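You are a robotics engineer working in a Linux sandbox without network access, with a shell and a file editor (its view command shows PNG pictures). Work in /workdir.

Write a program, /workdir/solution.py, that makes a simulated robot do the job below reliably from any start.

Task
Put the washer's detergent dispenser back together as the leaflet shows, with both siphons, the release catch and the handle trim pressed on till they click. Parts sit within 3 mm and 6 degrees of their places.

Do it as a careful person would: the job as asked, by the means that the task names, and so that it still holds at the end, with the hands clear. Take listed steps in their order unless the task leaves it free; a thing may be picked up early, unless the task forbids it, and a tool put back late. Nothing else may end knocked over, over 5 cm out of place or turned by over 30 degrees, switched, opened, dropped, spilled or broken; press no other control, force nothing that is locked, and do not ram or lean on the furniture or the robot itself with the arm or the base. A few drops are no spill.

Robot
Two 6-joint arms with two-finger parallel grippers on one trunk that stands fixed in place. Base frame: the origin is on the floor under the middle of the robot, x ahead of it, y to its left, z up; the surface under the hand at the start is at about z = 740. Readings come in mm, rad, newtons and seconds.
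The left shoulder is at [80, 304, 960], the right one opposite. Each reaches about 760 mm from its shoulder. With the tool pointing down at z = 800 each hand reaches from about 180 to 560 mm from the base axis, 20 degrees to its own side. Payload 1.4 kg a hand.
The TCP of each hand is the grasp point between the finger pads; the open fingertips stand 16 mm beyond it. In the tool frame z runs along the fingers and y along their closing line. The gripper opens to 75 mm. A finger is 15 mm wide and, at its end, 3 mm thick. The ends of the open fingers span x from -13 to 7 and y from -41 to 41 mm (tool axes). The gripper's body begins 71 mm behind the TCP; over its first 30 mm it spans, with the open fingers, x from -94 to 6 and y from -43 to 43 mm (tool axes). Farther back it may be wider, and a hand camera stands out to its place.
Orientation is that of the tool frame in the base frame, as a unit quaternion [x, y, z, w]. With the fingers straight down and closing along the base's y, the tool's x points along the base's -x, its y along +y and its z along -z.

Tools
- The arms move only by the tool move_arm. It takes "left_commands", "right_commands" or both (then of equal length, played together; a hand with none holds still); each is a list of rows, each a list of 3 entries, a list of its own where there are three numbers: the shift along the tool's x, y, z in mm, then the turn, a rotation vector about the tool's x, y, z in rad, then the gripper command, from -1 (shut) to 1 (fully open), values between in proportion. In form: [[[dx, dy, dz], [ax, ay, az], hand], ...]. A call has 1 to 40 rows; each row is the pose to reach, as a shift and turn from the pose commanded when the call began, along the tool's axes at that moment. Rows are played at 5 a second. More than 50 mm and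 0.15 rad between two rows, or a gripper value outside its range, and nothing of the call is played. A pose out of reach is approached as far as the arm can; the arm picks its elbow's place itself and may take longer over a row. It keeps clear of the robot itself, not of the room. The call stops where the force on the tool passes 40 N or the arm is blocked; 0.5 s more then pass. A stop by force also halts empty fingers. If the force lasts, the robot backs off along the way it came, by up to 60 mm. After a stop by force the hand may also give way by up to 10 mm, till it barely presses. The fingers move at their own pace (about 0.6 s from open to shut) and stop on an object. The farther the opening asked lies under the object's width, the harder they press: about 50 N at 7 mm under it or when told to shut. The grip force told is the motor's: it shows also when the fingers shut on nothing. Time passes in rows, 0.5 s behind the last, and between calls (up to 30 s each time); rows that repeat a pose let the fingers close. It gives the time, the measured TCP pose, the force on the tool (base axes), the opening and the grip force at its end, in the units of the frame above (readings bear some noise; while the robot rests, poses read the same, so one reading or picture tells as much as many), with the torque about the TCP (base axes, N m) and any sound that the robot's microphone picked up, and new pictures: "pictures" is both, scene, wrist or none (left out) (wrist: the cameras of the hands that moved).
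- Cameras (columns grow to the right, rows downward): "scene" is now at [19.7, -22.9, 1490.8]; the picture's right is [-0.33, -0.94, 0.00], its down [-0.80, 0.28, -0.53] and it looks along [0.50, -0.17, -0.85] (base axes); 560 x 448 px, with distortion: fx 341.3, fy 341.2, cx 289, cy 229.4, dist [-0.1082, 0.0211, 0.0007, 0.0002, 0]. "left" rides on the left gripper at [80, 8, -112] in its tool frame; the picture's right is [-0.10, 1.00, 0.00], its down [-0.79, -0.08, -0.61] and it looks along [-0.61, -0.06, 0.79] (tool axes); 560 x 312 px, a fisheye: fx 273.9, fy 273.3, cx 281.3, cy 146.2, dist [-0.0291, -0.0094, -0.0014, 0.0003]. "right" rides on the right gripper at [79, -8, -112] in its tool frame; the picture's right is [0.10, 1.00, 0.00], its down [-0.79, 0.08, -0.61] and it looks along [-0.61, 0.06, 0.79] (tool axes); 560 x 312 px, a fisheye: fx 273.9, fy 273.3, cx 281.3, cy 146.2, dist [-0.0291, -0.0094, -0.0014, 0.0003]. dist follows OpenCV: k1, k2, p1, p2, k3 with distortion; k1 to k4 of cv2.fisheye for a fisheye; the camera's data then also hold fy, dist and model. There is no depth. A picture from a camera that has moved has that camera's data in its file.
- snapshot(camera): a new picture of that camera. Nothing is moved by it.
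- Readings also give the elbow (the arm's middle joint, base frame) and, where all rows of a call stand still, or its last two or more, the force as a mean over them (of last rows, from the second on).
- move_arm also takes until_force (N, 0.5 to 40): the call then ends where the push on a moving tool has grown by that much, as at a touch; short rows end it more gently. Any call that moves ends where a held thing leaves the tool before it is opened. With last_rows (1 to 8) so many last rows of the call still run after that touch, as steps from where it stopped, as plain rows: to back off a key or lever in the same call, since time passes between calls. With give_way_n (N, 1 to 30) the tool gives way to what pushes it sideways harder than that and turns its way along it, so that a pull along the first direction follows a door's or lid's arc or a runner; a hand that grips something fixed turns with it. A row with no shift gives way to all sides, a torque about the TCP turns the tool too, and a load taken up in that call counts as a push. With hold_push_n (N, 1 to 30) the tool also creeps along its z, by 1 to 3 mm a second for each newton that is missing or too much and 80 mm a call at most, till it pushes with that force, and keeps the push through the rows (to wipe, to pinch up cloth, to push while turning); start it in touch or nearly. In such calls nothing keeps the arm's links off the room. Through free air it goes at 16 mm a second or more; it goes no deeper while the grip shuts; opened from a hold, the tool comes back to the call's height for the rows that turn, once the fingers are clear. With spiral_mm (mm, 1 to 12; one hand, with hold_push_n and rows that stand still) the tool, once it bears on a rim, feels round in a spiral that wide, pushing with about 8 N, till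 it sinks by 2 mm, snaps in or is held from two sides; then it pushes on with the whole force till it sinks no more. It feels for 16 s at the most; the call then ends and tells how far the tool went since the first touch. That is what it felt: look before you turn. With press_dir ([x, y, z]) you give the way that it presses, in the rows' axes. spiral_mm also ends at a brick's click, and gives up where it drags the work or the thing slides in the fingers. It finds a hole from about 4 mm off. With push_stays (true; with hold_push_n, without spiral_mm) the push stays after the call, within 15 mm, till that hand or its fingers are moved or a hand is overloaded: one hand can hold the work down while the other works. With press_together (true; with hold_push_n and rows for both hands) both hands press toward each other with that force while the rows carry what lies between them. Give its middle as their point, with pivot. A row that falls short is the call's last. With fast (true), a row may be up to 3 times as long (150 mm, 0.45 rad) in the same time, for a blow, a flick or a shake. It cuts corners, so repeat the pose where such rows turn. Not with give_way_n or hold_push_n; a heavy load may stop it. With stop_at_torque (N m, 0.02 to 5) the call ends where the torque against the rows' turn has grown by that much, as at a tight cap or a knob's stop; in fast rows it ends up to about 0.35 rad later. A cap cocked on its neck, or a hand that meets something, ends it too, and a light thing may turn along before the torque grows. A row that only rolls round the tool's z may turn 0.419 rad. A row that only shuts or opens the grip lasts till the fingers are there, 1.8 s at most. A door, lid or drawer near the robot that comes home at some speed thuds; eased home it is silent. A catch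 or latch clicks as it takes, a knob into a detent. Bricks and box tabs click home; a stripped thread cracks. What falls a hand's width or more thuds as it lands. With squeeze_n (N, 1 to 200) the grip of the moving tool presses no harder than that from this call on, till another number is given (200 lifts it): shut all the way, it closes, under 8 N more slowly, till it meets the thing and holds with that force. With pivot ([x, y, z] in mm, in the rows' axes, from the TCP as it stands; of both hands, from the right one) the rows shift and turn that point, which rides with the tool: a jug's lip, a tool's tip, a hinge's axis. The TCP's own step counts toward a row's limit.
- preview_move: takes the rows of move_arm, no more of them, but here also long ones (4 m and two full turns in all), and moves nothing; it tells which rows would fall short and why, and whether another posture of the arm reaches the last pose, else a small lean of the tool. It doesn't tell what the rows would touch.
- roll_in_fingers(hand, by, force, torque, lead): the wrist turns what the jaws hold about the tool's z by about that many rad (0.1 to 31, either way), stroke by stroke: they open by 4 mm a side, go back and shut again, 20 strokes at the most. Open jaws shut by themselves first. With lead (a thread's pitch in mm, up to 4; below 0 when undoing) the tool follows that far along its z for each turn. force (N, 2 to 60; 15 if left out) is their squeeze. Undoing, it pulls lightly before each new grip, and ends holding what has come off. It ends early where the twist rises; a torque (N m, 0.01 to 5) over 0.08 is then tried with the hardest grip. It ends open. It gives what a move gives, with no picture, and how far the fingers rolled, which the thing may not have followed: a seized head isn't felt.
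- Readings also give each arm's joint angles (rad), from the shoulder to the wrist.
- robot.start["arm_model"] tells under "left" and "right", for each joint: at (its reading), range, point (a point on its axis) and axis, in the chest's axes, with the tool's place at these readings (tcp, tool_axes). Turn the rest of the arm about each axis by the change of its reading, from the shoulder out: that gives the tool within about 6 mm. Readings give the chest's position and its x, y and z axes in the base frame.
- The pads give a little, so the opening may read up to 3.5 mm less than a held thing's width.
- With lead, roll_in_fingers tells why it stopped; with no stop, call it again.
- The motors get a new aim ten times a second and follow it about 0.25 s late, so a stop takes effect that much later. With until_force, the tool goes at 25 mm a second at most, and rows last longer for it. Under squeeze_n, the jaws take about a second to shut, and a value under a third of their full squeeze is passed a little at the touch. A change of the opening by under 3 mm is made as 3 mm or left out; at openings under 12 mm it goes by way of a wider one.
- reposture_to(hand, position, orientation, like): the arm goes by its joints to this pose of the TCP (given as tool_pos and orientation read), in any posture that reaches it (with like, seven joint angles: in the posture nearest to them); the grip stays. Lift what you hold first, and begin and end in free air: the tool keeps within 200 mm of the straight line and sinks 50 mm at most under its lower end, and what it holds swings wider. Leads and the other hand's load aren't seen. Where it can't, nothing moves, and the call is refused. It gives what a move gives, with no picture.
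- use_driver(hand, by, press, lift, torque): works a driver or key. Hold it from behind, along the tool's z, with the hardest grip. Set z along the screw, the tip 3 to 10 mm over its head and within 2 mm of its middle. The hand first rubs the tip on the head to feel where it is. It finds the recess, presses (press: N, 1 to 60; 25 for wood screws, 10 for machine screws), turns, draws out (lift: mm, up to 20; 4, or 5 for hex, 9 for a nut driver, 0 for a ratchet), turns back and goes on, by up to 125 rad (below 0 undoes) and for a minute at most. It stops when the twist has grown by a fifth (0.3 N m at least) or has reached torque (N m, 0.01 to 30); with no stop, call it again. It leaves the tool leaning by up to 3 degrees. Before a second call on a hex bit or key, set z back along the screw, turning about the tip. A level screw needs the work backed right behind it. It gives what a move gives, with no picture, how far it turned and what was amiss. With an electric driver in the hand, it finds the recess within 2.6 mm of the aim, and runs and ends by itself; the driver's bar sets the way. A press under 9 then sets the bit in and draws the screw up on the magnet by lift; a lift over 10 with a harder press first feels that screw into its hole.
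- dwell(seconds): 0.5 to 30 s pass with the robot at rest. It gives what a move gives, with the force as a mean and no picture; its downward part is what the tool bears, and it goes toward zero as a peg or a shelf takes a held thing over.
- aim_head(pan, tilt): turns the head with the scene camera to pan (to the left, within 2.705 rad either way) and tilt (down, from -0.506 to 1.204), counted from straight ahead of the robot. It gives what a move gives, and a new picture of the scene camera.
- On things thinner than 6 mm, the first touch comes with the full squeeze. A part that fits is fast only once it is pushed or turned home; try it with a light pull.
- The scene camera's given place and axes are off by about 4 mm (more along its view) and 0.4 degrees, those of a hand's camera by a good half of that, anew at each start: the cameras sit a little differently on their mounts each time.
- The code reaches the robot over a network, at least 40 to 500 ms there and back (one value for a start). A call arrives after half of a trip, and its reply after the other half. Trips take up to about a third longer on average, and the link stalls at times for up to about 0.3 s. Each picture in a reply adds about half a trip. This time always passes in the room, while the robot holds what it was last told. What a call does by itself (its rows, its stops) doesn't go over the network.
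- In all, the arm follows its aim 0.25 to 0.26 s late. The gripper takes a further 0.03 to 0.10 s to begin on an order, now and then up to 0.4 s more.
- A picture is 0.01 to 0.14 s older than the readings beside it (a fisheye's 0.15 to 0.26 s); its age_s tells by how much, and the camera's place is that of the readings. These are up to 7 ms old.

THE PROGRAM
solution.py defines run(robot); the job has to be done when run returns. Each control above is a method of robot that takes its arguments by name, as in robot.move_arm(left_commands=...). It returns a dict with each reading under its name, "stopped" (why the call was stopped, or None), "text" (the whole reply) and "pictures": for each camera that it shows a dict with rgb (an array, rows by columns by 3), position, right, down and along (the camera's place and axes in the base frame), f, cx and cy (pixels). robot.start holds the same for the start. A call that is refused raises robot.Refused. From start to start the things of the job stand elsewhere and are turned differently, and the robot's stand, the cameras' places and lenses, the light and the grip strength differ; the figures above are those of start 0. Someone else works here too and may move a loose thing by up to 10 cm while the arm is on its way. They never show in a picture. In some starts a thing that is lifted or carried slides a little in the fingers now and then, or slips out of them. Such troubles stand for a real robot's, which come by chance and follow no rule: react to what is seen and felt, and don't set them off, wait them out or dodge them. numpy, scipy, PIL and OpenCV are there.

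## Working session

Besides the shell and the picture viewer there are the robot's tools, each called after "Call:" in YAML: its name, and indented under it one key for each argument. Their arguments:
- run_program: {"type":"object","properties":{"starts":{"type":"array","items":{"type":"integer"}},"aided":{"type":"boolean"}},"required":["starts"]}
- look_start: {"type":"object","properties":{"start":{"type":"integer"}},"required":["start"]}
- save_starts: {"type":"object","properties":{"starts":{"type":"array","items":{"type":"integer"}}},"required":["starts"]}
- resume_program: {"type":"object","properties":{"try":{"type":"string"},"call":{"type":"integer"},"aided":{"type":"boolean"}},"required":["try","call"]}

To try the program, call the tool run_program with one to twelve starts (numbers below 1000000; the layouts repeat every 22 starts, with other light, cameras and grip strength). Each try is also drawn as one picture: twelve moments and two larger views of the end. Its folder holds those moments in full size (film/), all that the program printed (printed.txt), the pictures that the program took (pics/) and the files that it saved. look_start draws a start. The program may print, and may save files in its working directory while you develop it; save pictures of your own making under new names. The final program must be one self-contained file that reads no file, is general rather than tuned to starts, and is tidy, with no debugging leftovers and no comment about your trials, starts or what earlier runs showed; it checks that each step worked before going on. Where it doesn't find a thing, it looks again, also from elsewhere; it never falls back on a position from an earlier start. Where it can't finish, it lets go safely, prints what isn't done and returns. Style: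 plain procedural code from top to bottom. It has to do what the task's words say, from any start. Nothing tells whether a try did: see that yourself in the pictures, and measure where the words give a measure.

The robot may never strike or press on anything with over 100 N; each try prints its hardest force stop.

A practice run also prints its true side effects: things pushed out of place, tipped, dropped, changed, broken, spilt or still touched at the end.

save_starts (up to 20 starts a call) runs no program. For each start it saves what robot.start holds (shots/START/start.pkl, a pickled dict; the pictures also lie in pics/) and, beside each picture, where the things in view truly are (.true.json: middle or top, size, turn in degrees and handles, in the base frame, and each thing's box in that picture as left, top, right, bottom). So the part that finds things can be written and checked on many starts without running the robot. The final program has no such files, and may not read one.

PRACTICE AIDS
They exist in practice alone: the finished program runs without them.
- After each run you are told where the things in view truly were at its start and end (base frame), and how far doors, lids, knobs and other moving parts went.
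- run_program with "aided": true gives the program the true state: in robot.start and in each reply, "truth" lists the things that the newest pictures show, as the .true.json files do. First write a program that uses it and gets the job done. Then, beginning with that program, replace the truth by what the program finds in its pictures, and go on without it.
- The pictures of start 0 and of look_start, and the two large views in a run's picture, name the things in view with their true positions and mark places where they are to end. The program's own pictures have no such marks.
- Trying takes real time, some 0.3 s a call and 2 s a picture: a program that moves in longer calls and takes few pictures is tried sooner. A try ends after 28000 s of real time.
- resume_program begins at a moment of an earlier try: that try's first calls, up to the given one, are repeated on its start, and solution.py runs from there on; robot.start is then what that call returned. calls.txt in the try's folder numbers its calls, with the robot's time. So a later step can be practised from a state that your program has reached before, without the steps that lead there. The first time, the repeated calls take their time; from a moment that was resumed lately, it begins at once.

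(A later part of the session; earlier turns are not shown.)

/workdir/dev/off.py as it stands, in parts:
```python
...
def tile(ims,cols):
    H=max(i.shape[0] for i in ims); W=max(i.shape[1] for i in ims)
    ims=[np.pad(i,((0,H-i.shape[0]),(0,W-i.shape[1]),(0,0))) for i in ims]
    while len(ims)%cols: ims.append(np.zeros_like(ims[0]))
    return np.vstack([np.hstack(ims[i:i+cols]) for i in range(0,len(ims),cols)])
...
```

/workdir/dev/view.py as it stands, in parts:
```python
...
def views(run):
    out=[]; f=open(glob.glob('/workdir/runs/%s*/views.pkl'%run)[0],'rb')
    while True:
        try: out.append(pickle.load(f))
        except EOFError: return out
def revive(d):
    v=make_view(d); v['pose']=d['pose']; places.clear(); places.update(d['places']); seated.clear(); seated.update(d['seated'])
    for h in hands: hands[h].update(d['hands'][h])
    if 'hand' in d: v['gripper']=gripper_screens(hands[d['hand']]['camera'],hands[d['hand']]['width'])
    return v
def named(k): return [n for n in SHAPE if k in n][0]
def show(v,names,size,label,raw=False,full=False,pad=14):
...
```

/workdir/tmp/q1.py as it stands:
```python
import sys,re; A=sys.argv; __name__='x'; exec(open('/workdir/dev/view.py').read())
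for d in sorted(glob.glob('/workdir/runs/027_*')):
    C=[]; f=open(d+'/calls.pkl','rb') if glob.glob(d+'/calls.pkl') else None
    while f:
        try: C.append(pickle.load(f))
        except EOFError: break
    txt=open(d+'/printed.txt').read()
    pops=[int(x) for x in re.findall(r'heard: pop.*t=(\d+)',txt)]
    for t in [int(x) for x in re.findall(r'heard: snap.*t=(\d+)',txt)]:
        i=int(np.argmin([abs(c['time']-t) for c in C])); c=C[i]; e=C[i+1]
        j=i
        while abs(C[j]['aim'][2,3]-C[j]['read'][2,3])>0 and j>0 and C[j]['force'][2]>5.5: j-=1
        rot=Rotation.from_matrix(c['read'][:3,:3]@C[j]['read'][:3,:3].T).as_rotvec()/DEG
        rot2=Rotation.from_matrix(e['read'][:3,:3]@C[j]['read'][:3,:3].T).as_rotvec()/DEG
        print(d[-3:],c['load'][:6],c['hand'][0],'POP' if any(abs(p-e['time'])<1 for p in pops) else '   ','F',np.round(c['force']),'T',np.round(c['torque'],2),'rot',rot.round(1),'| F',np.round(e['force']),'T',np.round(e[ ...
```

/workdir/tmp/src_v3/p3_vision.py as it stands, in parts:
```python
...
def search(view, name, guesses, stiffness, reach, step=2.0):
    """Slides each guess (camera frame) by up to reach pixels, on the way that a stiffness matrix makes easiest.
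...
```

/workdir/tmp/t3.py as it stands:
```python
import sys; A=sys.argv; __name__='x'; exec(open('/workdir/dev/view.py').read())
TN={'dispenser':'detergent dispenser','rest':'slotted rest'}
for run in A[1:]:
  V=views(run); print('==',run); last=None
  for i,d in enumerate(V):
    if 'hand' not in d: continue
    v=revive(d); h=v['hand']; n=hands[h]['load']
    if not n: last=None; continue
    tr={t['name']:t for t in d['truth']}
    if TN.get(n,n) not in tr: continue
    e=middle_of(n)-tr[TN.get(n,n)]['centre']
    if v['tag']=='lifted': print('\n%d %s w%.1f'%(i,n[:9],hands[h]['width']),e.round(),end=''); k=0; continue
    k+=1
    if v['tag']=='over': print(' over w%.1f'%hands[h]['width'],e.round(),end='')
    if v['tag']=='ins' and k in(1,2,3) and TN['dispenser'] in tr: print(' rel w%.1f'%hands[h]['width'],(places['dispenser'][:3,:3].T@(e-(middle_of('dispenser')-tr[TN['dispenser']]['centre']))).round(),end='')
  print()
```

```bash
cd /workdir; sed -i "s/c\['load'\]\[:6\]/str(c['load'])[:6]/" tmp/q1.py; python tmp/q1.py | grep -v "handle\|releas" | tail -20; grep -n -B22 -A6 "heard: snap" runs/027_*200/printed.txt | sed -n 30,62p | cut -c1-200
```

```text
200 None r     F [ 4. -0. 11.] T [-0.09  0.16 -0.08] rot [-0.1 -1.7  0.3] | F [-4. -0.  3.] T [-0.01 -0.01 -0.02] [-0.2 -0.3  0. ] [-1.9 -1.4 -1. ] lean 13
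202 blue s r     F [ 2.  2. 15.] T [-0.03  0.1  -0.02] rot [ 0.  -2.4 -0.5] | F [-3. -2.  4.] T [-0.03 -0.47 -0.12] [ 0.2 -0.2 -0.1] [-0.5  0.6 -0.1] lean 4
202 green  r     F [ 1.  1. 13.] T [-0.14  0.1   0.01] rot [ 0.5 -1.7 -0.4] | F [ 1. -0.  5.] T [ 0.02 -0.03 -0.06] [ 0.3 -0.3  0.1] [-2.5  1.9 -0.4] lean 12
203 blue s l     F [ 2. -2. 23.] T [0.42 0.25 0.02] rot [ 0.4 -6.9  2.7] | F [-4.  3.  9.] T [ 0.04 -1.01  0.26] [ 0.3 -1.8  1.1] [ 1.6  2.8 -0.9] lean 9
203 None r     F [ 0.  1. 15.] T [-0.01  0.08 -0.01] rot [ 2.4 -1.3 -0.7] | F [-2. -1.  3.] T [ 0.02  0.   -0.01] [ 1.1 -0.3 -0.1] [-1.7  1.  -1.1] lean 14
204 blue s r     F [ 1. -0. 13.] T [-0.12  0.03 -0.05] rot [ 0.2 -1.7 -0.3] | F [-2. -2.  5.] T [-0.02 -0.48 -0.07] [ 0.1 -0.   0. ] [-0.7  0.7 -1.1] lean 3
204 green  r     F [ 2. -0. 18.] T [-0.28  0.3   0.02] rot [ 0.9 -3.4 -0.6] | F [-4. -1.  1.] T [ 0.02 -0.22 -0.07] [ 0.2 -0.7 -0.1] [-1.2  1.2 -1.1] lean 6
206 blue s r     F [ 2.  2. 15.] T [-0.02 -0.13  0.  ] rot [ 1.  -1.3  0.1] | F [-3. -2.  3.] T [-0.07 -0.16  0.05] [ 0.1  0.  -0. ] [-1.5  0.6 -0.8] lean 1
206 green  r     F [ 2.  0. 15.] T [-0.02  0.04  0.05] rot [ 0.7 -1.3  0.2] | F [-2. -2.  5.] T [ 0.14 -0.3  -0.1 ] [ 0.5 -0.3  0.2] [-0.4 -0.3 -0.9] lean 11
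211 blue s r POP F [ 2.  2. 21.] T [-0.08  0.09 -0.02] rot [ 2.2 -4.5 -0.2] | F [-2. -1.  5.] T [ 0.09 -0.27  0.01] [ 0.5 -1.3 -0.1] [-1.7  1.  -1.7] lean 9
211 green  r POP F [ 2. -0. 16.] T [-0.24  0.16 -0.05] rot [ 2.3 -2.9  0.1] | F [-3. -2.  5.] T [ 0.13 -0.24 -0.06] [ 0.3 -0.4  0. ] [-2.2  1.5 -2.2] lean 18
211 None r     F [ 1.  0. 18.] T [-0.15  0.05 -0.01] rot [ 2.6 -3.   1. ] | F [-3. -2.  4.] T [ 0.    0.04 -0.01] [-0.  -0.7  0.1] [-2.1  1.1 -1.1] lean 8
213 blue s r     F [-0.  1. 17.] T [ 0.03  0.2  -0.02] rot [ 1.2 -2.5  0. ] | F [-4. -2.  5.] T [ 0.26 -0.35  0.05] [ 0.9 -0.4  0. ] [-1.2 -0.2 -1. ] lean 5
213 green  r POP F [ 2.  2. 19.] T [-0.17  0.19  0.01] rot [ 3.1 -4.   0. ] | F [-2. -2.  8.] T [ 0.07 -0.16  0.  ] [ 0.8 -1.4  0.2] [-1.6  0.3 -1.5] lean 18
215 blue s r     F [-2. -0. 12.] T [ 0.07 -0.1  -0.01] rot [ 0.5 -1.4  0.5] | F [-2. -0.  4.] T [ 0.19 -0.23  0.06] [ 0.5 -0.2  0.5] [0.8 1.  0.1] lean 5
215 None r     F [ 3.  0. 17.] T [-0.08  0.08 -0.02] rot [ 0.1 -4.   1.1] | F [-1.  1.  5.] T [-0.07 -0.01  0.  ] [ 0.4 -1.1  0.2] [-1.6 -0.6 -1.5] lean 15
215 None r     F [ 0.  0. 16.] T [-0.02  0.    0.01] rot [ 0.5 -3.7  1.1] | F [-2. -1.  3.] T [-0.04  0.    0.03] [-0.3 -0.5  0.3] [-0.4 -2.1 -1.3] lean 6
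215 None r     F [ 2. -1. 21.] T [-0.15  0.    0.04] rot [ 1.9 -3.6  0.3] | F [-2. -2.  2.] T [ 0.   -0.01  0.01] [-0.9 -0.   0.1] [-0.5  2.3 -1.2] lean 17
216 blue s r     F [ 3.  1. 14.] T [0.03 0.03 0.03] rot [ 0.9 -0.4  0.3] | F [-2. -1.  4.] T [ 0.12 -0.06 -0.01] [ 0.5 -0.3  0.1] [-1.8  1.7 -0.9] lean 6
216 green  r     F [ 1.  0. 20.] T [0.02 0.27 0.01] rot [ 2.2 -3.3  0.5] | F [-2. -2.  5.] T [ 0.1  -0.1   0.03] [ 0.8 -1.3  0.1] [-1.9  1.5 -1.4] lean 18
--
81-  lifted 0.74 16.8 [ 0.6 -0.3 -1.7][ 0.1 -0.1 -0. ]
82-#44   over spot 1.00 16.8 [-0.1 -0.2 -0.6][ 0.   0.1 -0. ]
83-#45   down [-0.4 -2.7 -0.6][-0.4  0.2 -0.1]
84-#46 inspect green siphon left 0.83 [344.   87.6 757.3] [0. 0. 1.]
85-#47 mouth green siphon 35.0 0.07
86-plan green siphon 1.4 right w18+24 lean 10->9 skew 0 roll 13->-87 m 0.51 0.53 to SEAT up [-0. -0.  1.] yaw 176 gap 9
87-  pick 0.98 [-1.5 -0.1 51.4][0.9 0.1 6.2] anchor [2.1 0.3 0.4]
88-#48   pick 0.86 [ 3.2 -5.6 18.4][-0.7  0.2 -5.6] anchor [ 3.6 -1.   0.6]
89-#49   pick 0.87 [1.5 0.1 0.7][-0.6 -0.3 -0.5] anchor [ 3.5 -0.9  0.5]
90-#50   shut 16.6 [1.8 0.  0.5][ 0.  -0.1 -0. ]
91-  lifted 0.98 16.6 [1.8 0.3 0.2][-0.2 -0.1  0. ]
92-#51   ins 0.97 0.77 [ 0.5  0.5 64. ] [0.3 0.5 0. ] hand 16.6 [-0.1  0.2 -0.4][-0.1 -0.   0. ]
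93-#52   ins 0.98 0.81 [-0.8  0.1 29.6] [ 0.2 -0.  -0. ] hand 16.6 [ 0.1  0.3 -0. ][-0.2  0.   0. ]
94-#53     finger room -1.6423774724514715 0.032816398417965235
95-  ins 0.99 0.77 [-0.6  0.3 33.9] [-0.1 -0.   0. ] hand 16.6 [ 0.   0.2 -0.1][-0.2  0.   0. ]
96-#54     finger room -1.7229117202240332 0.0327625204572119
97-  tap [0. 0.] [-0.5 -0.7 16.5] level 25.5
98-  ins 0.96 0.47 [-0.4  0.4  3.1] [-0.1 -0.1  0. ] hand 16.6 [-0.   0.1 -0.2][-0. -0.  0.]
99-#55     finger room -1.8469448154763768 0.03234143435500515
100-#56   press 5 [-0.1 -0.5  4.8] [ 0.4  1.3 -0.2] False
101-  press 8 [ 1.5 -0.5  7.2] [-3.3  2.6 -1.5] False
102-  press 10 [0.5 0.  9.2] [-2.1 -1.6 -1.8] False
103:   >> heard: snap [ 4.2 -0.1 10.6] t=404
104-  press 12 [ 4.2 -0.1 10.6] [-1.5 -0.1 -2.3] True
105-  home? green siphon 0.78 [ 0.2  0.4 -0. ][ 0.1  0.  -0. ]
106-#57 SEATED green siphon clicked True t=410
107-inspect softener cover right 1.00 [ 377.8 -396.1  752.8] [-0. -0.  1.]
108-#58 plan softener cover 0.1 right w6+24 lean 0->0 skew 0 roll -18->5 m 0.90 0.54 to SEAT up [-0. -0.  1.] yaw 176 gap 9
109-  pick 1.00 [-1.8  2.3 51.6][-0.   0.3 -0.5] anchor [ 2.3  1.  -0.1]
--
132-  lifted 0.97 29.0 [0.3 0.  0.2][-0.1 -0.2  0. ]
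133-#76   ins 0.87 0.97 [ 2.3 -2.  40.5] [-0.2 -0.2 -0.3] hand 29.0 [-0.   0.  -0.1][ 0.  -0.2  0. ]
```

```bash
cd /workdir; python tmp/t3.py 027_start198 027_start199 027_start202 027_start203 027_start206 027_start213 027_start215 2>&1 | cut -c1-200; for s in 198 199 202 203 206 213 215; do echo == $s; grep -n -A1 "slid?" runs/027_*$s/printed.txt | awk '{print}' | python -c "
import sys,re
L=sys.stdin.read().split('\n')
for i,l in enumerate(L):
    m=re.search(r'slid\? (\S+) (\S+)',l)
    if m and float(m.group(2))>max(float(m.group(1))+.2,.7): print(l[:110],'||',L[i+1][:70])
"; done
```

```text
== 027_start198

11 dispenser w6.1 [-1.  3. -1.] over w6.1 [ 1.  1. -1.]
19 blue siph w17.0 [-3.  1.  2.] over w16.6 [-4. -0.  2.]
26 blue siph w17.0 [-5. -1.  4.] over w17.0 [-5.  3.  2.]
33 blue siph w17.0 [-3. -1.  1.] rel w17.0 [ 1.  1. -2.] rel w17.0 [ 1. -0. -2.] rel w17.0 [ 1. -0. -2.]
46 green sip w17.0 [-1.  1. -0.] over w17.0 [-4.  1.  3.]
55 green sip w16.6 [-0. -1.  0.] rel w16.6 [-0.  2.  1.] rel w16.6 [-0.  2.  1.] rel w16.6 [-0.  1. -0.]
66 softener  w5.1 [-2.  2.  2.] rel w5.1 [-1. -2. -1.] rel w5.1 [-1. -1. -1.] rel w5.1 [-1. -1. -1.]
78 release c w29.4 [-2.  2.  2.] rel w29.1 [-1. -2. -0.] rel w29.1 [-1. -2.  0.] rel w29.1 [-2. -1. -0.]
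97 gel flap w21.1 [5. 1. 1.] over w21.1 [ 3. -5.  2.]
== 027_start199

12 blue siph w17.0 [-2. -1. -0.] over w17.0 [-2.  4.  2.]
20 handle tr w15.0 [-2. -5.  1.] over w15.0 [-2.  6. -0.]
26 dispenser w6.1 [-0. -6.  3.] over w6.1 [ 2. -0.  2.]
35 blue siph w17.0 [-3.  3.  1.] over w17.0 [-5.  2. -1.]
44 blue siph w16.7 [-0.  4.  1.] rel w16.7 [-1. -1. -1.] rel w16.7 [ 0. -0. -1.] rel w16.7 [-1. -1. -0.]
61 green sip w16.7 [-1.  2. -0.] over w16.7 [-1.  1. -0.]
68 green sip w16.7 [-4. -7.  8.] over w16.7 [-2.  4.  2.]
75 green sip w16.7 [-0.  3.  2.] rel w16.7 [-2. -1. -0.] rel w16.7 [-1. -1. -1.] rel w16.7 [-2.  0.  0.]
86 softener  w5.1 [-2.  0. -2.] over w5.1 [-2.  1. -2.]
93 softener  w5.1 [ 7. -5.  4.] rel w5.1 [-1.  0.  0.] rel w5.1 [-0.  1. -0.] rel w5.1 [-0.  1. -0.]
109 release c w29.2 [ 4. -2.  1.] rel w29.2 [-0. -0. -0.] rel w29.2 [-0. -0. -1.] rel w29.2 [-0.  1. -1.]
126 gel flap w3.1 [2. 3. 1.] rel w3.1 [-1. -0. -0.] rel w3.1 [-1. -0. -0.] rel w3.1 [-1. -0.  0.]
136 bleach ba w3.1 [ 2.  3. -1.] rel w3.1 [-0. -1. -0.] rel w3.1 [-0. -1.  0.] rel w3.1 [-0.  0. -1.]
147 front pan w15.3 [9. 4. 0.] rel w15.3 [-2.  0. -2.] rel w15.3 [-2.  1. -1.] rel w15.3 [-1.  0. -1.]
157 handle tr w15.3 [-1.  6.  1.] rel w15.3 [-1.  0. -1.] rel w15.3 [-2. -1. -1.] rel w15.3 [-2.  0. -1.]
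== 027_start202

14 handle tr w15.1 [-0. -3.  0.] over w15.1 [-2.  2. -1.]
22 dispenser w6.1 [ 5.  0. -0.] over w6.1 [ 2.  2. -1.]
30 blue siph w16.8 [-2. -0.  0.] over w16.8 [-2. -1.  1.]
39 blue siph w16.8 [-3. -1.  1.] over w16.8 [-4. -0.  2.]
46 blue siph w16.8 [-3. -1.  1.] rel w16.8 [1. 0. 0.] rel w16.8 [-0.  0. -0.] rel w16.8 [-0.  0. -0.]
58 green sip w16.8 [ 0. -8. -0.] over w16.8 [-4. -0.  8.]
67 green sip w16.6 [-1.  1. -1.] rel w16.6 [-0.  1.  1.] rel w16.6 [-1.  1.  1.] rel w16.6 [-1.  1.  1.]
76 softener  w5.0 [ 0. -1. -1.] rel w5.0 [ 1. -0.  0.] rel w5.0 [1. 0. 0.] rel w5.0 [1. 0. 1.]
93 release c w29.2 [ 0. -1.  2.] rel w29.2 [-0. -0. -2.] rel w29.2 [-1. -1. -1.] rel w29.2 [ 0. -1. -2.]
104 gel flap w2.9 [1. 2. 1.] rel w2.9 [0. 1. 0.] rel w2.9 [ 0.  0. -0.] rel w2.9 [ 0.  1. -1.]
118 bleach ba w3.1 [ 3. -1.  0.] rel w3.1 [1. 0. 0.] rel w3.1 [ 1.  0. -1.] rel w3.1 [ 0.  1. -0.]
134 front pan w15.3 [ 6.  3. -1.] rel w15.3 [3. 0. 1.] rel w15.3 [3. 1. 0.] rel w15.3 [2. 0. 1.]
146 handle tr w14.9 [-1. -2. -0.] rel w14.9 [1. 1. 2.] rel w14.9 [ 1. -0.  4.] rel w14.9 [0. 0. 3.]
== 027_start203

18 green sip w16.8 [-2. -8.  2.] over w16.8 [ 1. -0. 14.]
25 dispenser w6.1 [1. 1. 1.] over w6.1 [-2.  0.  1.]
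33 blue siph w17.0 [-3.  2.  4.] over w17.0 [-4.  2.  8.]
40 blue siph w16.6 [-3.  4.  1.] rel w16.6 [-3.  0. -3.] rel w16.6 [-2.  0. -1.] rel w16.6 [-2.  0. -3.] over w16.6 [-3.  7. -5.]
62 blue siph w16.6 [-2.  4.  1.] over w16.6 [-4.  1.  2.]
71 blue siph w17.0 [-4.  9.  5.] over w16.8 [-3. -1. -0.]
78 blue siph w16.8 [-2.  2.  0.] rel w16.8 [-2.  0. -1.] rel w16.8 [-2. -0. -1.] rel w16.8 [-12.  -0.  -1.] over w16.8 [-1. -1. -2.]
99 blue siph w17.0 [-3.  1. -1.] over w17.0 [-3.  3. -0.]
108 blue siph w16.8 [ 2. -0.  5.] over w16.8 [-4.  5.  1.]
117 blue siph w16.8 [-1.  2.  0.] rel w16.8 [-2. -1. -0.] rel w16.8 [-2. -1. -1.] rel w16.8 [-2. -1. -1.]
129 green sip w16.8 [-2. -5.  1.] rel w16.8 [-3.  0. -2.] rel w16.8 [-3. -0. -1.] rel w16.8 [-2. -0. -1.]
144 softener  w5.0 [-1. -0. -0.] rel w5.0 [-1. -1.  0.] rel w5.0 [-1. -0. -1.] rel w5.0 [-1.  0. -1.]
155 release c w29.4 [-2.  0.  0.] rel w29.2 [-2. -0.  1.] rel w29.2 [-1.  0.  0.] rel w29.2 [-1.  0.  1.]
174 gel flap w2.9 [0. 3. 1.] rel w2.9 [-1. -1. -1.] rel w2.9 [-1.  0. -1.] rel w2.9 [-1.  0. -1.]
186 bleach ba w3.1 [-1.  2. -1.] rel w3.1 [-2. -1. -0.] rel w3.1 [-2. -0. -0.] rel w3.1 [-2. -0. -0.]
== 027_start206

17 release c w29.2 [-1. -1.  0.] over w29.2 [ 3. -2. -3.]
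25 dispenser w6.1 [ 1. -1.  3.] over w6.1 [-0. -4.  3.]
35 blue siph w16.9 [-1. -2. -1.] over w16.9 [-0. -1.  2.]
44 blue siph w16.9 [-2. -1.  0.] rel w16.9 [0. 0. 1.] rel w16.9 [1. 0. 1.] rel w16.9 [ 1. -0.  1.]
55 green sip w16.9 [-1.  0.  0.] over w16.9 [-1. -2. -2.]
63 green sip w17.1 [-2. -1.  0.] over w17.1 [-1. -1.  1.]
71 green sip w16.9 [-2. -1. -0.] rel w16.9 [-0. -0.  1.] rel w16.9 [-0.  0.  0.] rel w16.9 [-1. -0.  1.]
82 softener  w5.0 [-1.  0.  0.] rel w5.0 [-1. -0. -1.] rel w5.0 [-1. -0. -1.] rel w5.0 [-0. -1. -0.]
95 release c w29.1 [-2. -1.  0.] rel w29.1 [ 0.  0. -1.] rel w29.1 [-0.  0. -1.] rel w29.1 [-0. -1. -1.]
110 gel flap w3.1 [-3.  1. -0.] rel w3.1 [ 0.  1. -1.] rel w3.1 [ 1.  0. -1.] rel w3.1 [ 0.  1. -1.]
121 bleach ba w3.1 [-0.  3. -1.] rel w3.1 [-1. -1. -1.] rel w3.1 [-2. -1. -1.] rel w3.1 [-2. -1. -1.]
134 front pan w15.4 [-1.  2. -0.] rel w15.4 [-1.  1. -0.] rel w15.4 [0. 0. 0.] rel w15.4 [-1.  1.  0.]
147 handle tr w15.1 [-1. -1.  1.] rel w15.1 [2. 1. 2.] rel w15.1 [1. 0. 3.] rel w15.1 [0. 1. 3.]
== 027_start213

11 dispenser w6.0 [-0. -4.  2.] over w6.0 [-1. -3.  0.]
24 blue siph w17.0 [1. 2. 1.] over w17.0 [-1.  2. -0.]
32 blue siph w16.8 [-1. -0. -0.] rel w16.8 [0. 1. 2.] rel w16.8 [1. 1. 2.] rel w16.8 [2. 0. 1.]
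41 green sip w17.0 [-1.  1.  0.] over w17.0 [-4. -1.  2.]
48 green sip w16.8 [-2.  0. -1.]
56 green sip w17.2 [-1.  0. -0.] over w17.2 [-1.  3.  1.]
63 green sip w17.2 [-3.  2.  2.] over w17.2 [-2.  3.  4.]
70 green sip w16.8 [-1.  2.  0.] rel w16.8 [0. 1. 1.] rel w16.8 [0. 0. 1.] rel w16.8 [-0. -0.  1.]
84 softener  w5.0 [-0. -2. -2.] rel w5.0 [0. 3. 1.] rel w5.0 [-0.  2.  1.] rel w5.0 [0. 2. 1.]
== 027_start215

9 dispenser w2.6 [ 3. -5.  5.] over w2.6 [ 1. -6.  3.]
22 blue siph w16.9 [-4. -3.  0.] over w16.9 [-4. -3.  0.]
35 blue siph w16.9 [-3. -2. -0.] over w16.9 [-6. -2.  0.]
44 blue siph w16.7 [-5. -4.  1.] rel w16.7 [-2. -0.  0.] rel w16.7 [-1. -0.  1.] rel w16.7 [-1. -0.  0.]
57 green sip w16.9 [-2. -1.  1.] over w16.9 [-5. -3.  1.]
64 green sip w16.5 [-4. -4.  1.] rel w16.5 [-1.  0.  2.] rel w16.5 [-0.  0.  2.] rel w16.5 [-0.  1.  2.]
76 softener  w5.1 [-3. -0.  2.] rel w5.1 [-1.  1.  0.] rel w5.1 [-0.  1. -1.] rel w5.1 [-0.  2.  0.]
89 release c w29.3 [-1.  1.  0.] rel w29.3 [-0. -1. -1.] rel w29.3 [ 1. -0. -1.] rel w29.3 [-1. -0. -0.]
103 gel flap w20.7 [4. 3. 1.] over w20.7 [ 2. -4. -0.]
110 gel flap w3.3 [1. 2. 0.] rel w3.3 [-1.  1. -3.] rel w3.3 [-1.  0. -3.] rel w3.3 [-0.  1. -3.]
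120 front pan w15.4 [ 2.  1. -3.] over w15.4 [ 2. -5. -3.]
127 bleach ba w20.7 [4. 0. 1.] over w20.7 [ 3. -4. -0.]
135 bleach ba w3.1 [2. 1. 1.] rel w3.1 [-2. -0. -0.] rel w3.1 [-2. -0. -1.] rel w3.1 [-2.  0. -0.]
145 front pan w15.4 [ 3. -3. -3.] rel w15.4 [ 1. -1. -1.] rel w15.4 [ 1. -1. -1.] rel w15.4 [ 1. -1. -1.]
158 handle tr w15.4 [ 5. -0.  1.] rel w15.4 [-2.  0.  1.] rel w15.4 [-3. -0.  1.] rel w15.4 [-2. -0.  1.]
== 198
26:#11     slid? 0.69 0.89 [-4.2 -1.5  0. ][0.3 0.1 0.5] || 27-  over spot 0.89 6.1 [ 0. -0.  0.][-0. -0.  0.]
49:#26     slid? 0.62 1.00 [-1.1  0.1 -2.7][-0.  -0.9  0. ] || 50-  over spot 1.00 17.0 [0. 0. 0.][-0.  0. -0.]
== 199
246:#148     slid? 0.66 0.92 [-1.2 -0.  -3.2][0.2 1.6 0.4] || 247-  ins 0.85 0.92 [ 0.9 -5.6 28.4] [-0.2 -1.   0. ] hand 15.3 [0. 0.
== 202
236:#147     slid? 0.45 0.77 [-1.  -0.5 -2.5][ 0.1  1.  -0.1] || 237-  ins 0.92 0.77 [ 2.5 -0.3 16.2] [ 0.1 -0.3  0.6] hand 14.9 [0. 0.
250:    slid? 0.55 0.77 [ 0.1  0.3 -0.5][-0.  -3.8  0.6] || 251-  ins 0.99 0.77 [ 1.6 -2.3 14.3] [-0.4  3.7 -0.9] hand 14.9 [-0.  
== 203
34:    slid? 0.22 0.72 [-1.6 -0.1 -3.1][ 0.  -0.7 -0. ] || 35-  lifted 0.72 16.8 [ 2.5 -0.1 -2.7][ 0.  -0.6 -0. ]
73:#43     slid? 0.67 0.90 [ 1.6 -0.4  3.5][  0.4 -21.7   0.1] || 74-  ins 0.98 0.90 [-13.1  -0.1  29.6] [21.8 -0.5 -0.3] hand 16.6 [-0.
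76:    slid? 0.44 1.00 [ 0.4 -0.   0.7][ 0.  -4.7  0. ] || 77-  ins 0.94 1.00 [-4.7  1.4 33.3] [ 5.   0.1 -0.1] hand 16.6 [0. 0. 
138:    slid? 0.56 0.81 [ 1.2 -0.2  3.3][  0.  -29.4   0. ] || 139-  ins 0.97 0.81 [-18.5   0.1  34. ] [29.5 -0.  -0.1] hand 16.8 [-0
141:    slid? 0.63 0.87 [-1.5 -0.1 -4.2][ 0.2 28.3  0. ] || 142-  ins 0.99 0.87 [12.4  2.3 41.2] [-27.9  -0.2  -0.2] hand 16.8 [-0
144:    slid? 0.56 1.00 [0.7 0.2 2.3][ -0.  -24.7   0. ] || 145-  ins 0.97 1.00 [-11.   -0.5  34.1] [23.7 -0.5  0.4] hand 16.8 [0.
== 206
33:#17     slid? 0.65 0.95 [ 1.7 -0.1  5. ][  0.  -24.7  -0. ] || 34-  over spot 0.95 29.2 [ 0.  0. -0.][-0.  0. -0.]
== 213
149:#86     slid? 0.69 0.89 [-0.9  0.1  1.3][-0.1  0.1  0.3] || 150-  ins 0.98 0.69 [ 0.9 -3.5 10.1] [ 0.1 -0.2  0.5] hand 5.0 [0.  0.
151:#87     slid? 0.60 0.83 [-0.6 -0.   0.5][ 0.  -3.1  0.8] || 152-  ins 0.95 0.83 [-0.5 -1.7 12.7] [-3.1  0.1 -0.7] hand 5.0 [-0.  0
== 215
264:#158     slid? 0.67 0.91 [-1.  -0.  -3.5][-0.   1.1 -0.1] || 265-  ins 0.91 0.91 [ 3.1  4.3 32.1] [-2.   1.5  1.1] hand 15.4 [0. 0.
```

```bash
cd /workdir; sed -n 60,100p runs/027_*203/printed.txt | cut -c1-190; python dev/view.py 027_start203 330 4 40,41,42,43,44,45,78,79,80,81,82,83:blue%
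```

```text
#35 inspect blue siphon left 1.00 [295.4 403.1 757.2] [0. 0. 1.]
#36 mouth blue siphon 35.0 0.04
plan blue siphon 1.3 left w18+24 lean 0->0 skew 0 roll 70->55 m 0.71 0.66 to SEAT up [ 0. -0.  1.] yaw 20 gap 9
  pick 0.99 [-2.4 -1.6 49.1][ 0.  -0.5  6. ] anchor [1.  1.6 0.2]
#37   pick 0.83 [ 0.8  1.1 20. ][-0.3  0.2 -5.6] anchor [0.7 1.5 0.3]
#38   pick 0.77 [-0.   0.8  0.7][ 0.1  0.3 -0.9] anchor [0.  2.3 0.6]
#39   shut 16.6 [-0.2 -0.   0.2][-0.   0.3  0. ]
  lifted 1.00 16.6 [-0.2 -0.3  0. ][0.2 0.3 0. ]
#40   ins 0.98 0.92 [-0.8 -1.8 56.3] [-0.   0.3  1. ] hand 16.6 [ 0.  -0.4 -0.2][ 0.3  0.  -0. ]
#41     slid? 0.67 0.79 [ 1.7 -0.2  4.6][  0.  -28.9   0. ]
  ins 0.98 0.67 [-1.6  0.5 33.1] [0.2 0.5 0.1] hand 16.6 [-0.1 -0.  -0.4][-0.1 -0.1  0. ]
#42     slid? 0.63 0.73 [ 1.6 -0.2  4.6][  0. -29.   0.]
  ins 0.99 0.63 [-0.8 -0.8 32.3] [ 0.2  0.1 -0.6] hand 16.6 [-0.1  0.  -0.3][-0.1 -0.1  0. ]
#43     slid? 0.67 0.90 [ 1.6 -0.4  3.5][  0.4 -21.7   0.1]
  ins 0.98 0.90 [-13.1  -0.1  29.6] [21.8 -0.5 -0.3] hand 16.6 [-0.  0.  0.][-0.  0.  0.]
#44     finger room -3.6568563843965194 0.15172279802430552
    slid? 0.44 1.00 [ 0.4 -0.   0.7][ 0.  -4.7  0. ]
  ins 0.94 1.00 [-4.7  1.4 33.3] [ 5.   0.1 -0.1] hand 16.6 [0. 0. 0.][0. 0. 0.]
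#45     finger room -4.905749418597566 0.3653296033561344
  tap [0. 0.] [-4.9  1.8 21.2] level 25.5
  ins 0.95 0.85 [-0.8  1.6 33.7] [-0.3 -0.3 -0. ] hand 16.6 [0. 0. 0.][-0.  0. -0.]
#46     finger room -6.993543818024591 0.3497108412189036
  ins 0.96 0.99 [ 1.3 -1.2 30. ] [-0.5  0.4  0.1] hand 16.6 [0. 0. 0.][-0.  0.  0.]
#47     finger room -6.97899950311762 0.3465871297433134
  ins 0.98 1.00 [ 0.8 -1.2 30.7] [ 0.1 -0.1  0.1] hand 16.6 [ 0.   0.1 -0. ][-0.  0. -0.]
#48     finger room -4.927015790805399 0.34474917027503044
  tap [0. 0.] [ 0.7 -0.6 27.2] level 24.5
  ins 0.97 1.00 [-5.1  5.2 36.9] [ 0.3 -0.6  0.1] hand 16.6 [0. 0. 0.][-0.  0.  0.]
#49     finger room -7.24185648253092 0.37089889428329037
  ins 0.97 0.77 [-2.4  1.6 32.8] [-0.3  0.1 -0. ] hand 16.6 [ 0.  0. -0.][-0.  0.  0.]
#50     finger room -4.9324002856084235 0.35823436224254857
  ins 0.99 1.00 [-4.6  1.8 32.2] [-0.  -0.3  0.1] hand 16.6 [ 0. -0.  0.][0. 0. 0.]
#51     finger room -4.903124670162015 0.3666049337313761
  tap [-4.2  1.5] [-3.2  0.7 21.5] level 27.2
    finger room -4.903124670162015 0.3666049337313761
  ins 0.98 0.77 [-3.6  0.3 20.8] [-1.6 -0.6  0.7] hand 16.6 [-0.   0.1 -0. ][-0.  0. -0.]
#52 PUT BACK blue siphon
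  over spot 1.00 16.6 [0. 0. 0.][0. 0. 0.]
#53   down [ 1.4 -0.5 -3.2][-0.1 -0.1 -0.1]
#54 inspect blue siphon left 0.94 [300.9 277.3 749.2] [1. 0. 0.]
#55 mouth blue siphon 0.0 0.64
```

View /workdir/tmp/v.png

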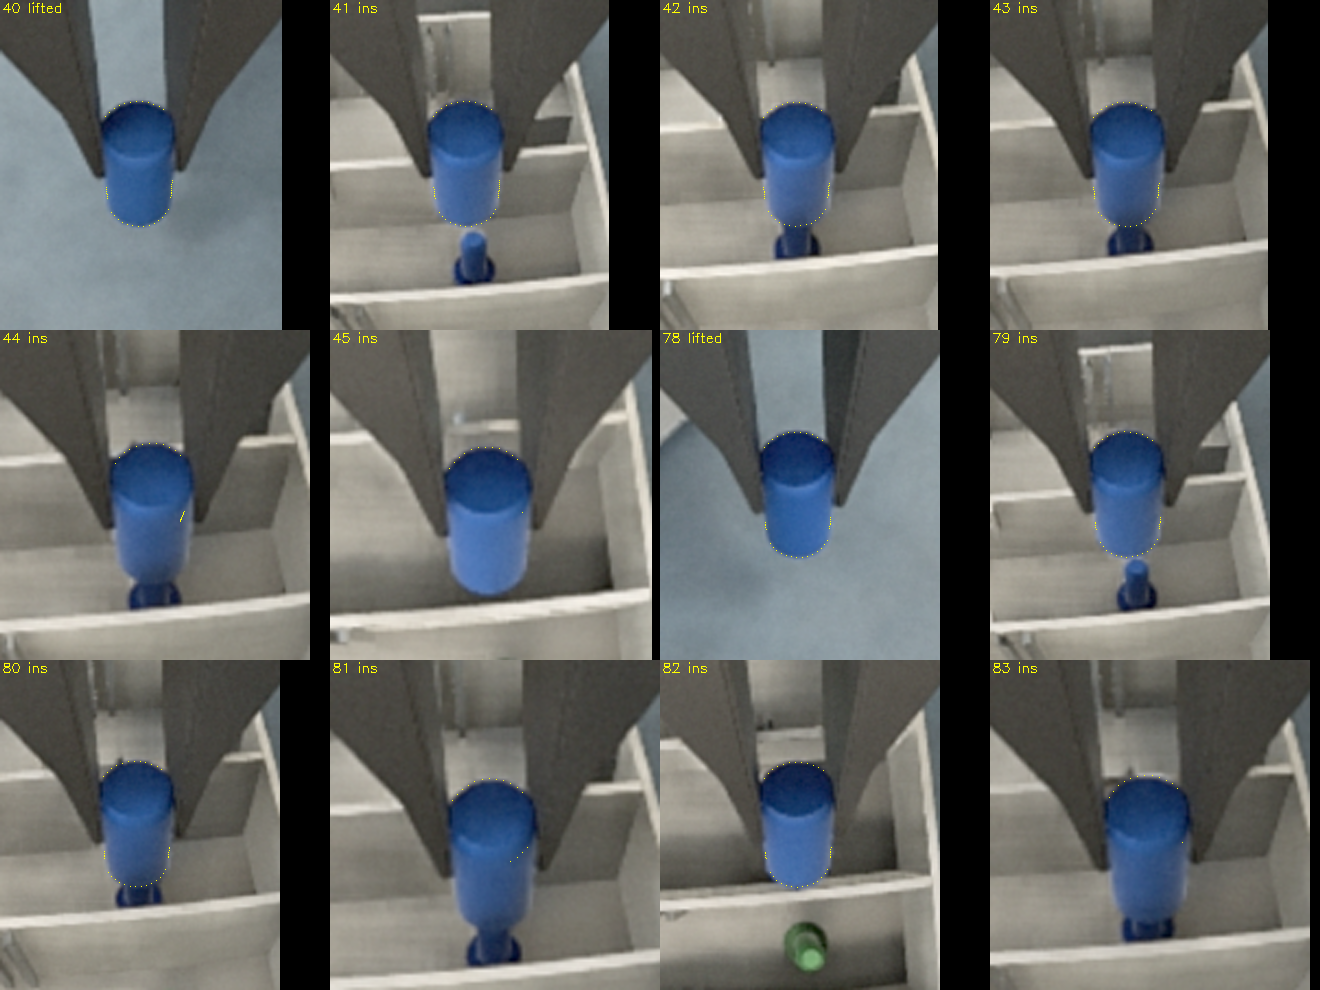

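```bash
cd /workdir; cat > tmp/mv.py <<'E'
import sys; A=sys.argv; __name__='x'; exec(open('/workdir/dev/view.py').read())
# mv.py size cols RUN:idx,idx:name[%*!] ...
ims=[]; cache={}
for a in A[3:]:
    run,idx,spec=a.split(':'); raw=spec.endswith('!'); spec=spec.rstrip('!'); full=spec.endswith('*'); pad=45 if spec.endswith('%') else 14; spec=spec.rstrip('*%')
    if run not in cache: cache={run:views(run.replace('_','_start'))}
    for i in idx.split(','):
        v=revive(cache[run][int(i)]); ims.append(show(v,[named(k) for k in spec.split('+')],int(A[1]),'%s %s %s'%(run,i,v['tag']),raw,full,pad))
cv2.imwrite('/workdir/tmp/v.png',tile(ims,int(A[2])))
E
python tmp/mv.py 420 4 027_206:17,18:catch 027_198:26,27:blue 027_199:147,148,149,150:panel 027_202:146,147,148,152:trim 027_215:158,159,160,161:trim
```

```text
(no output)
```

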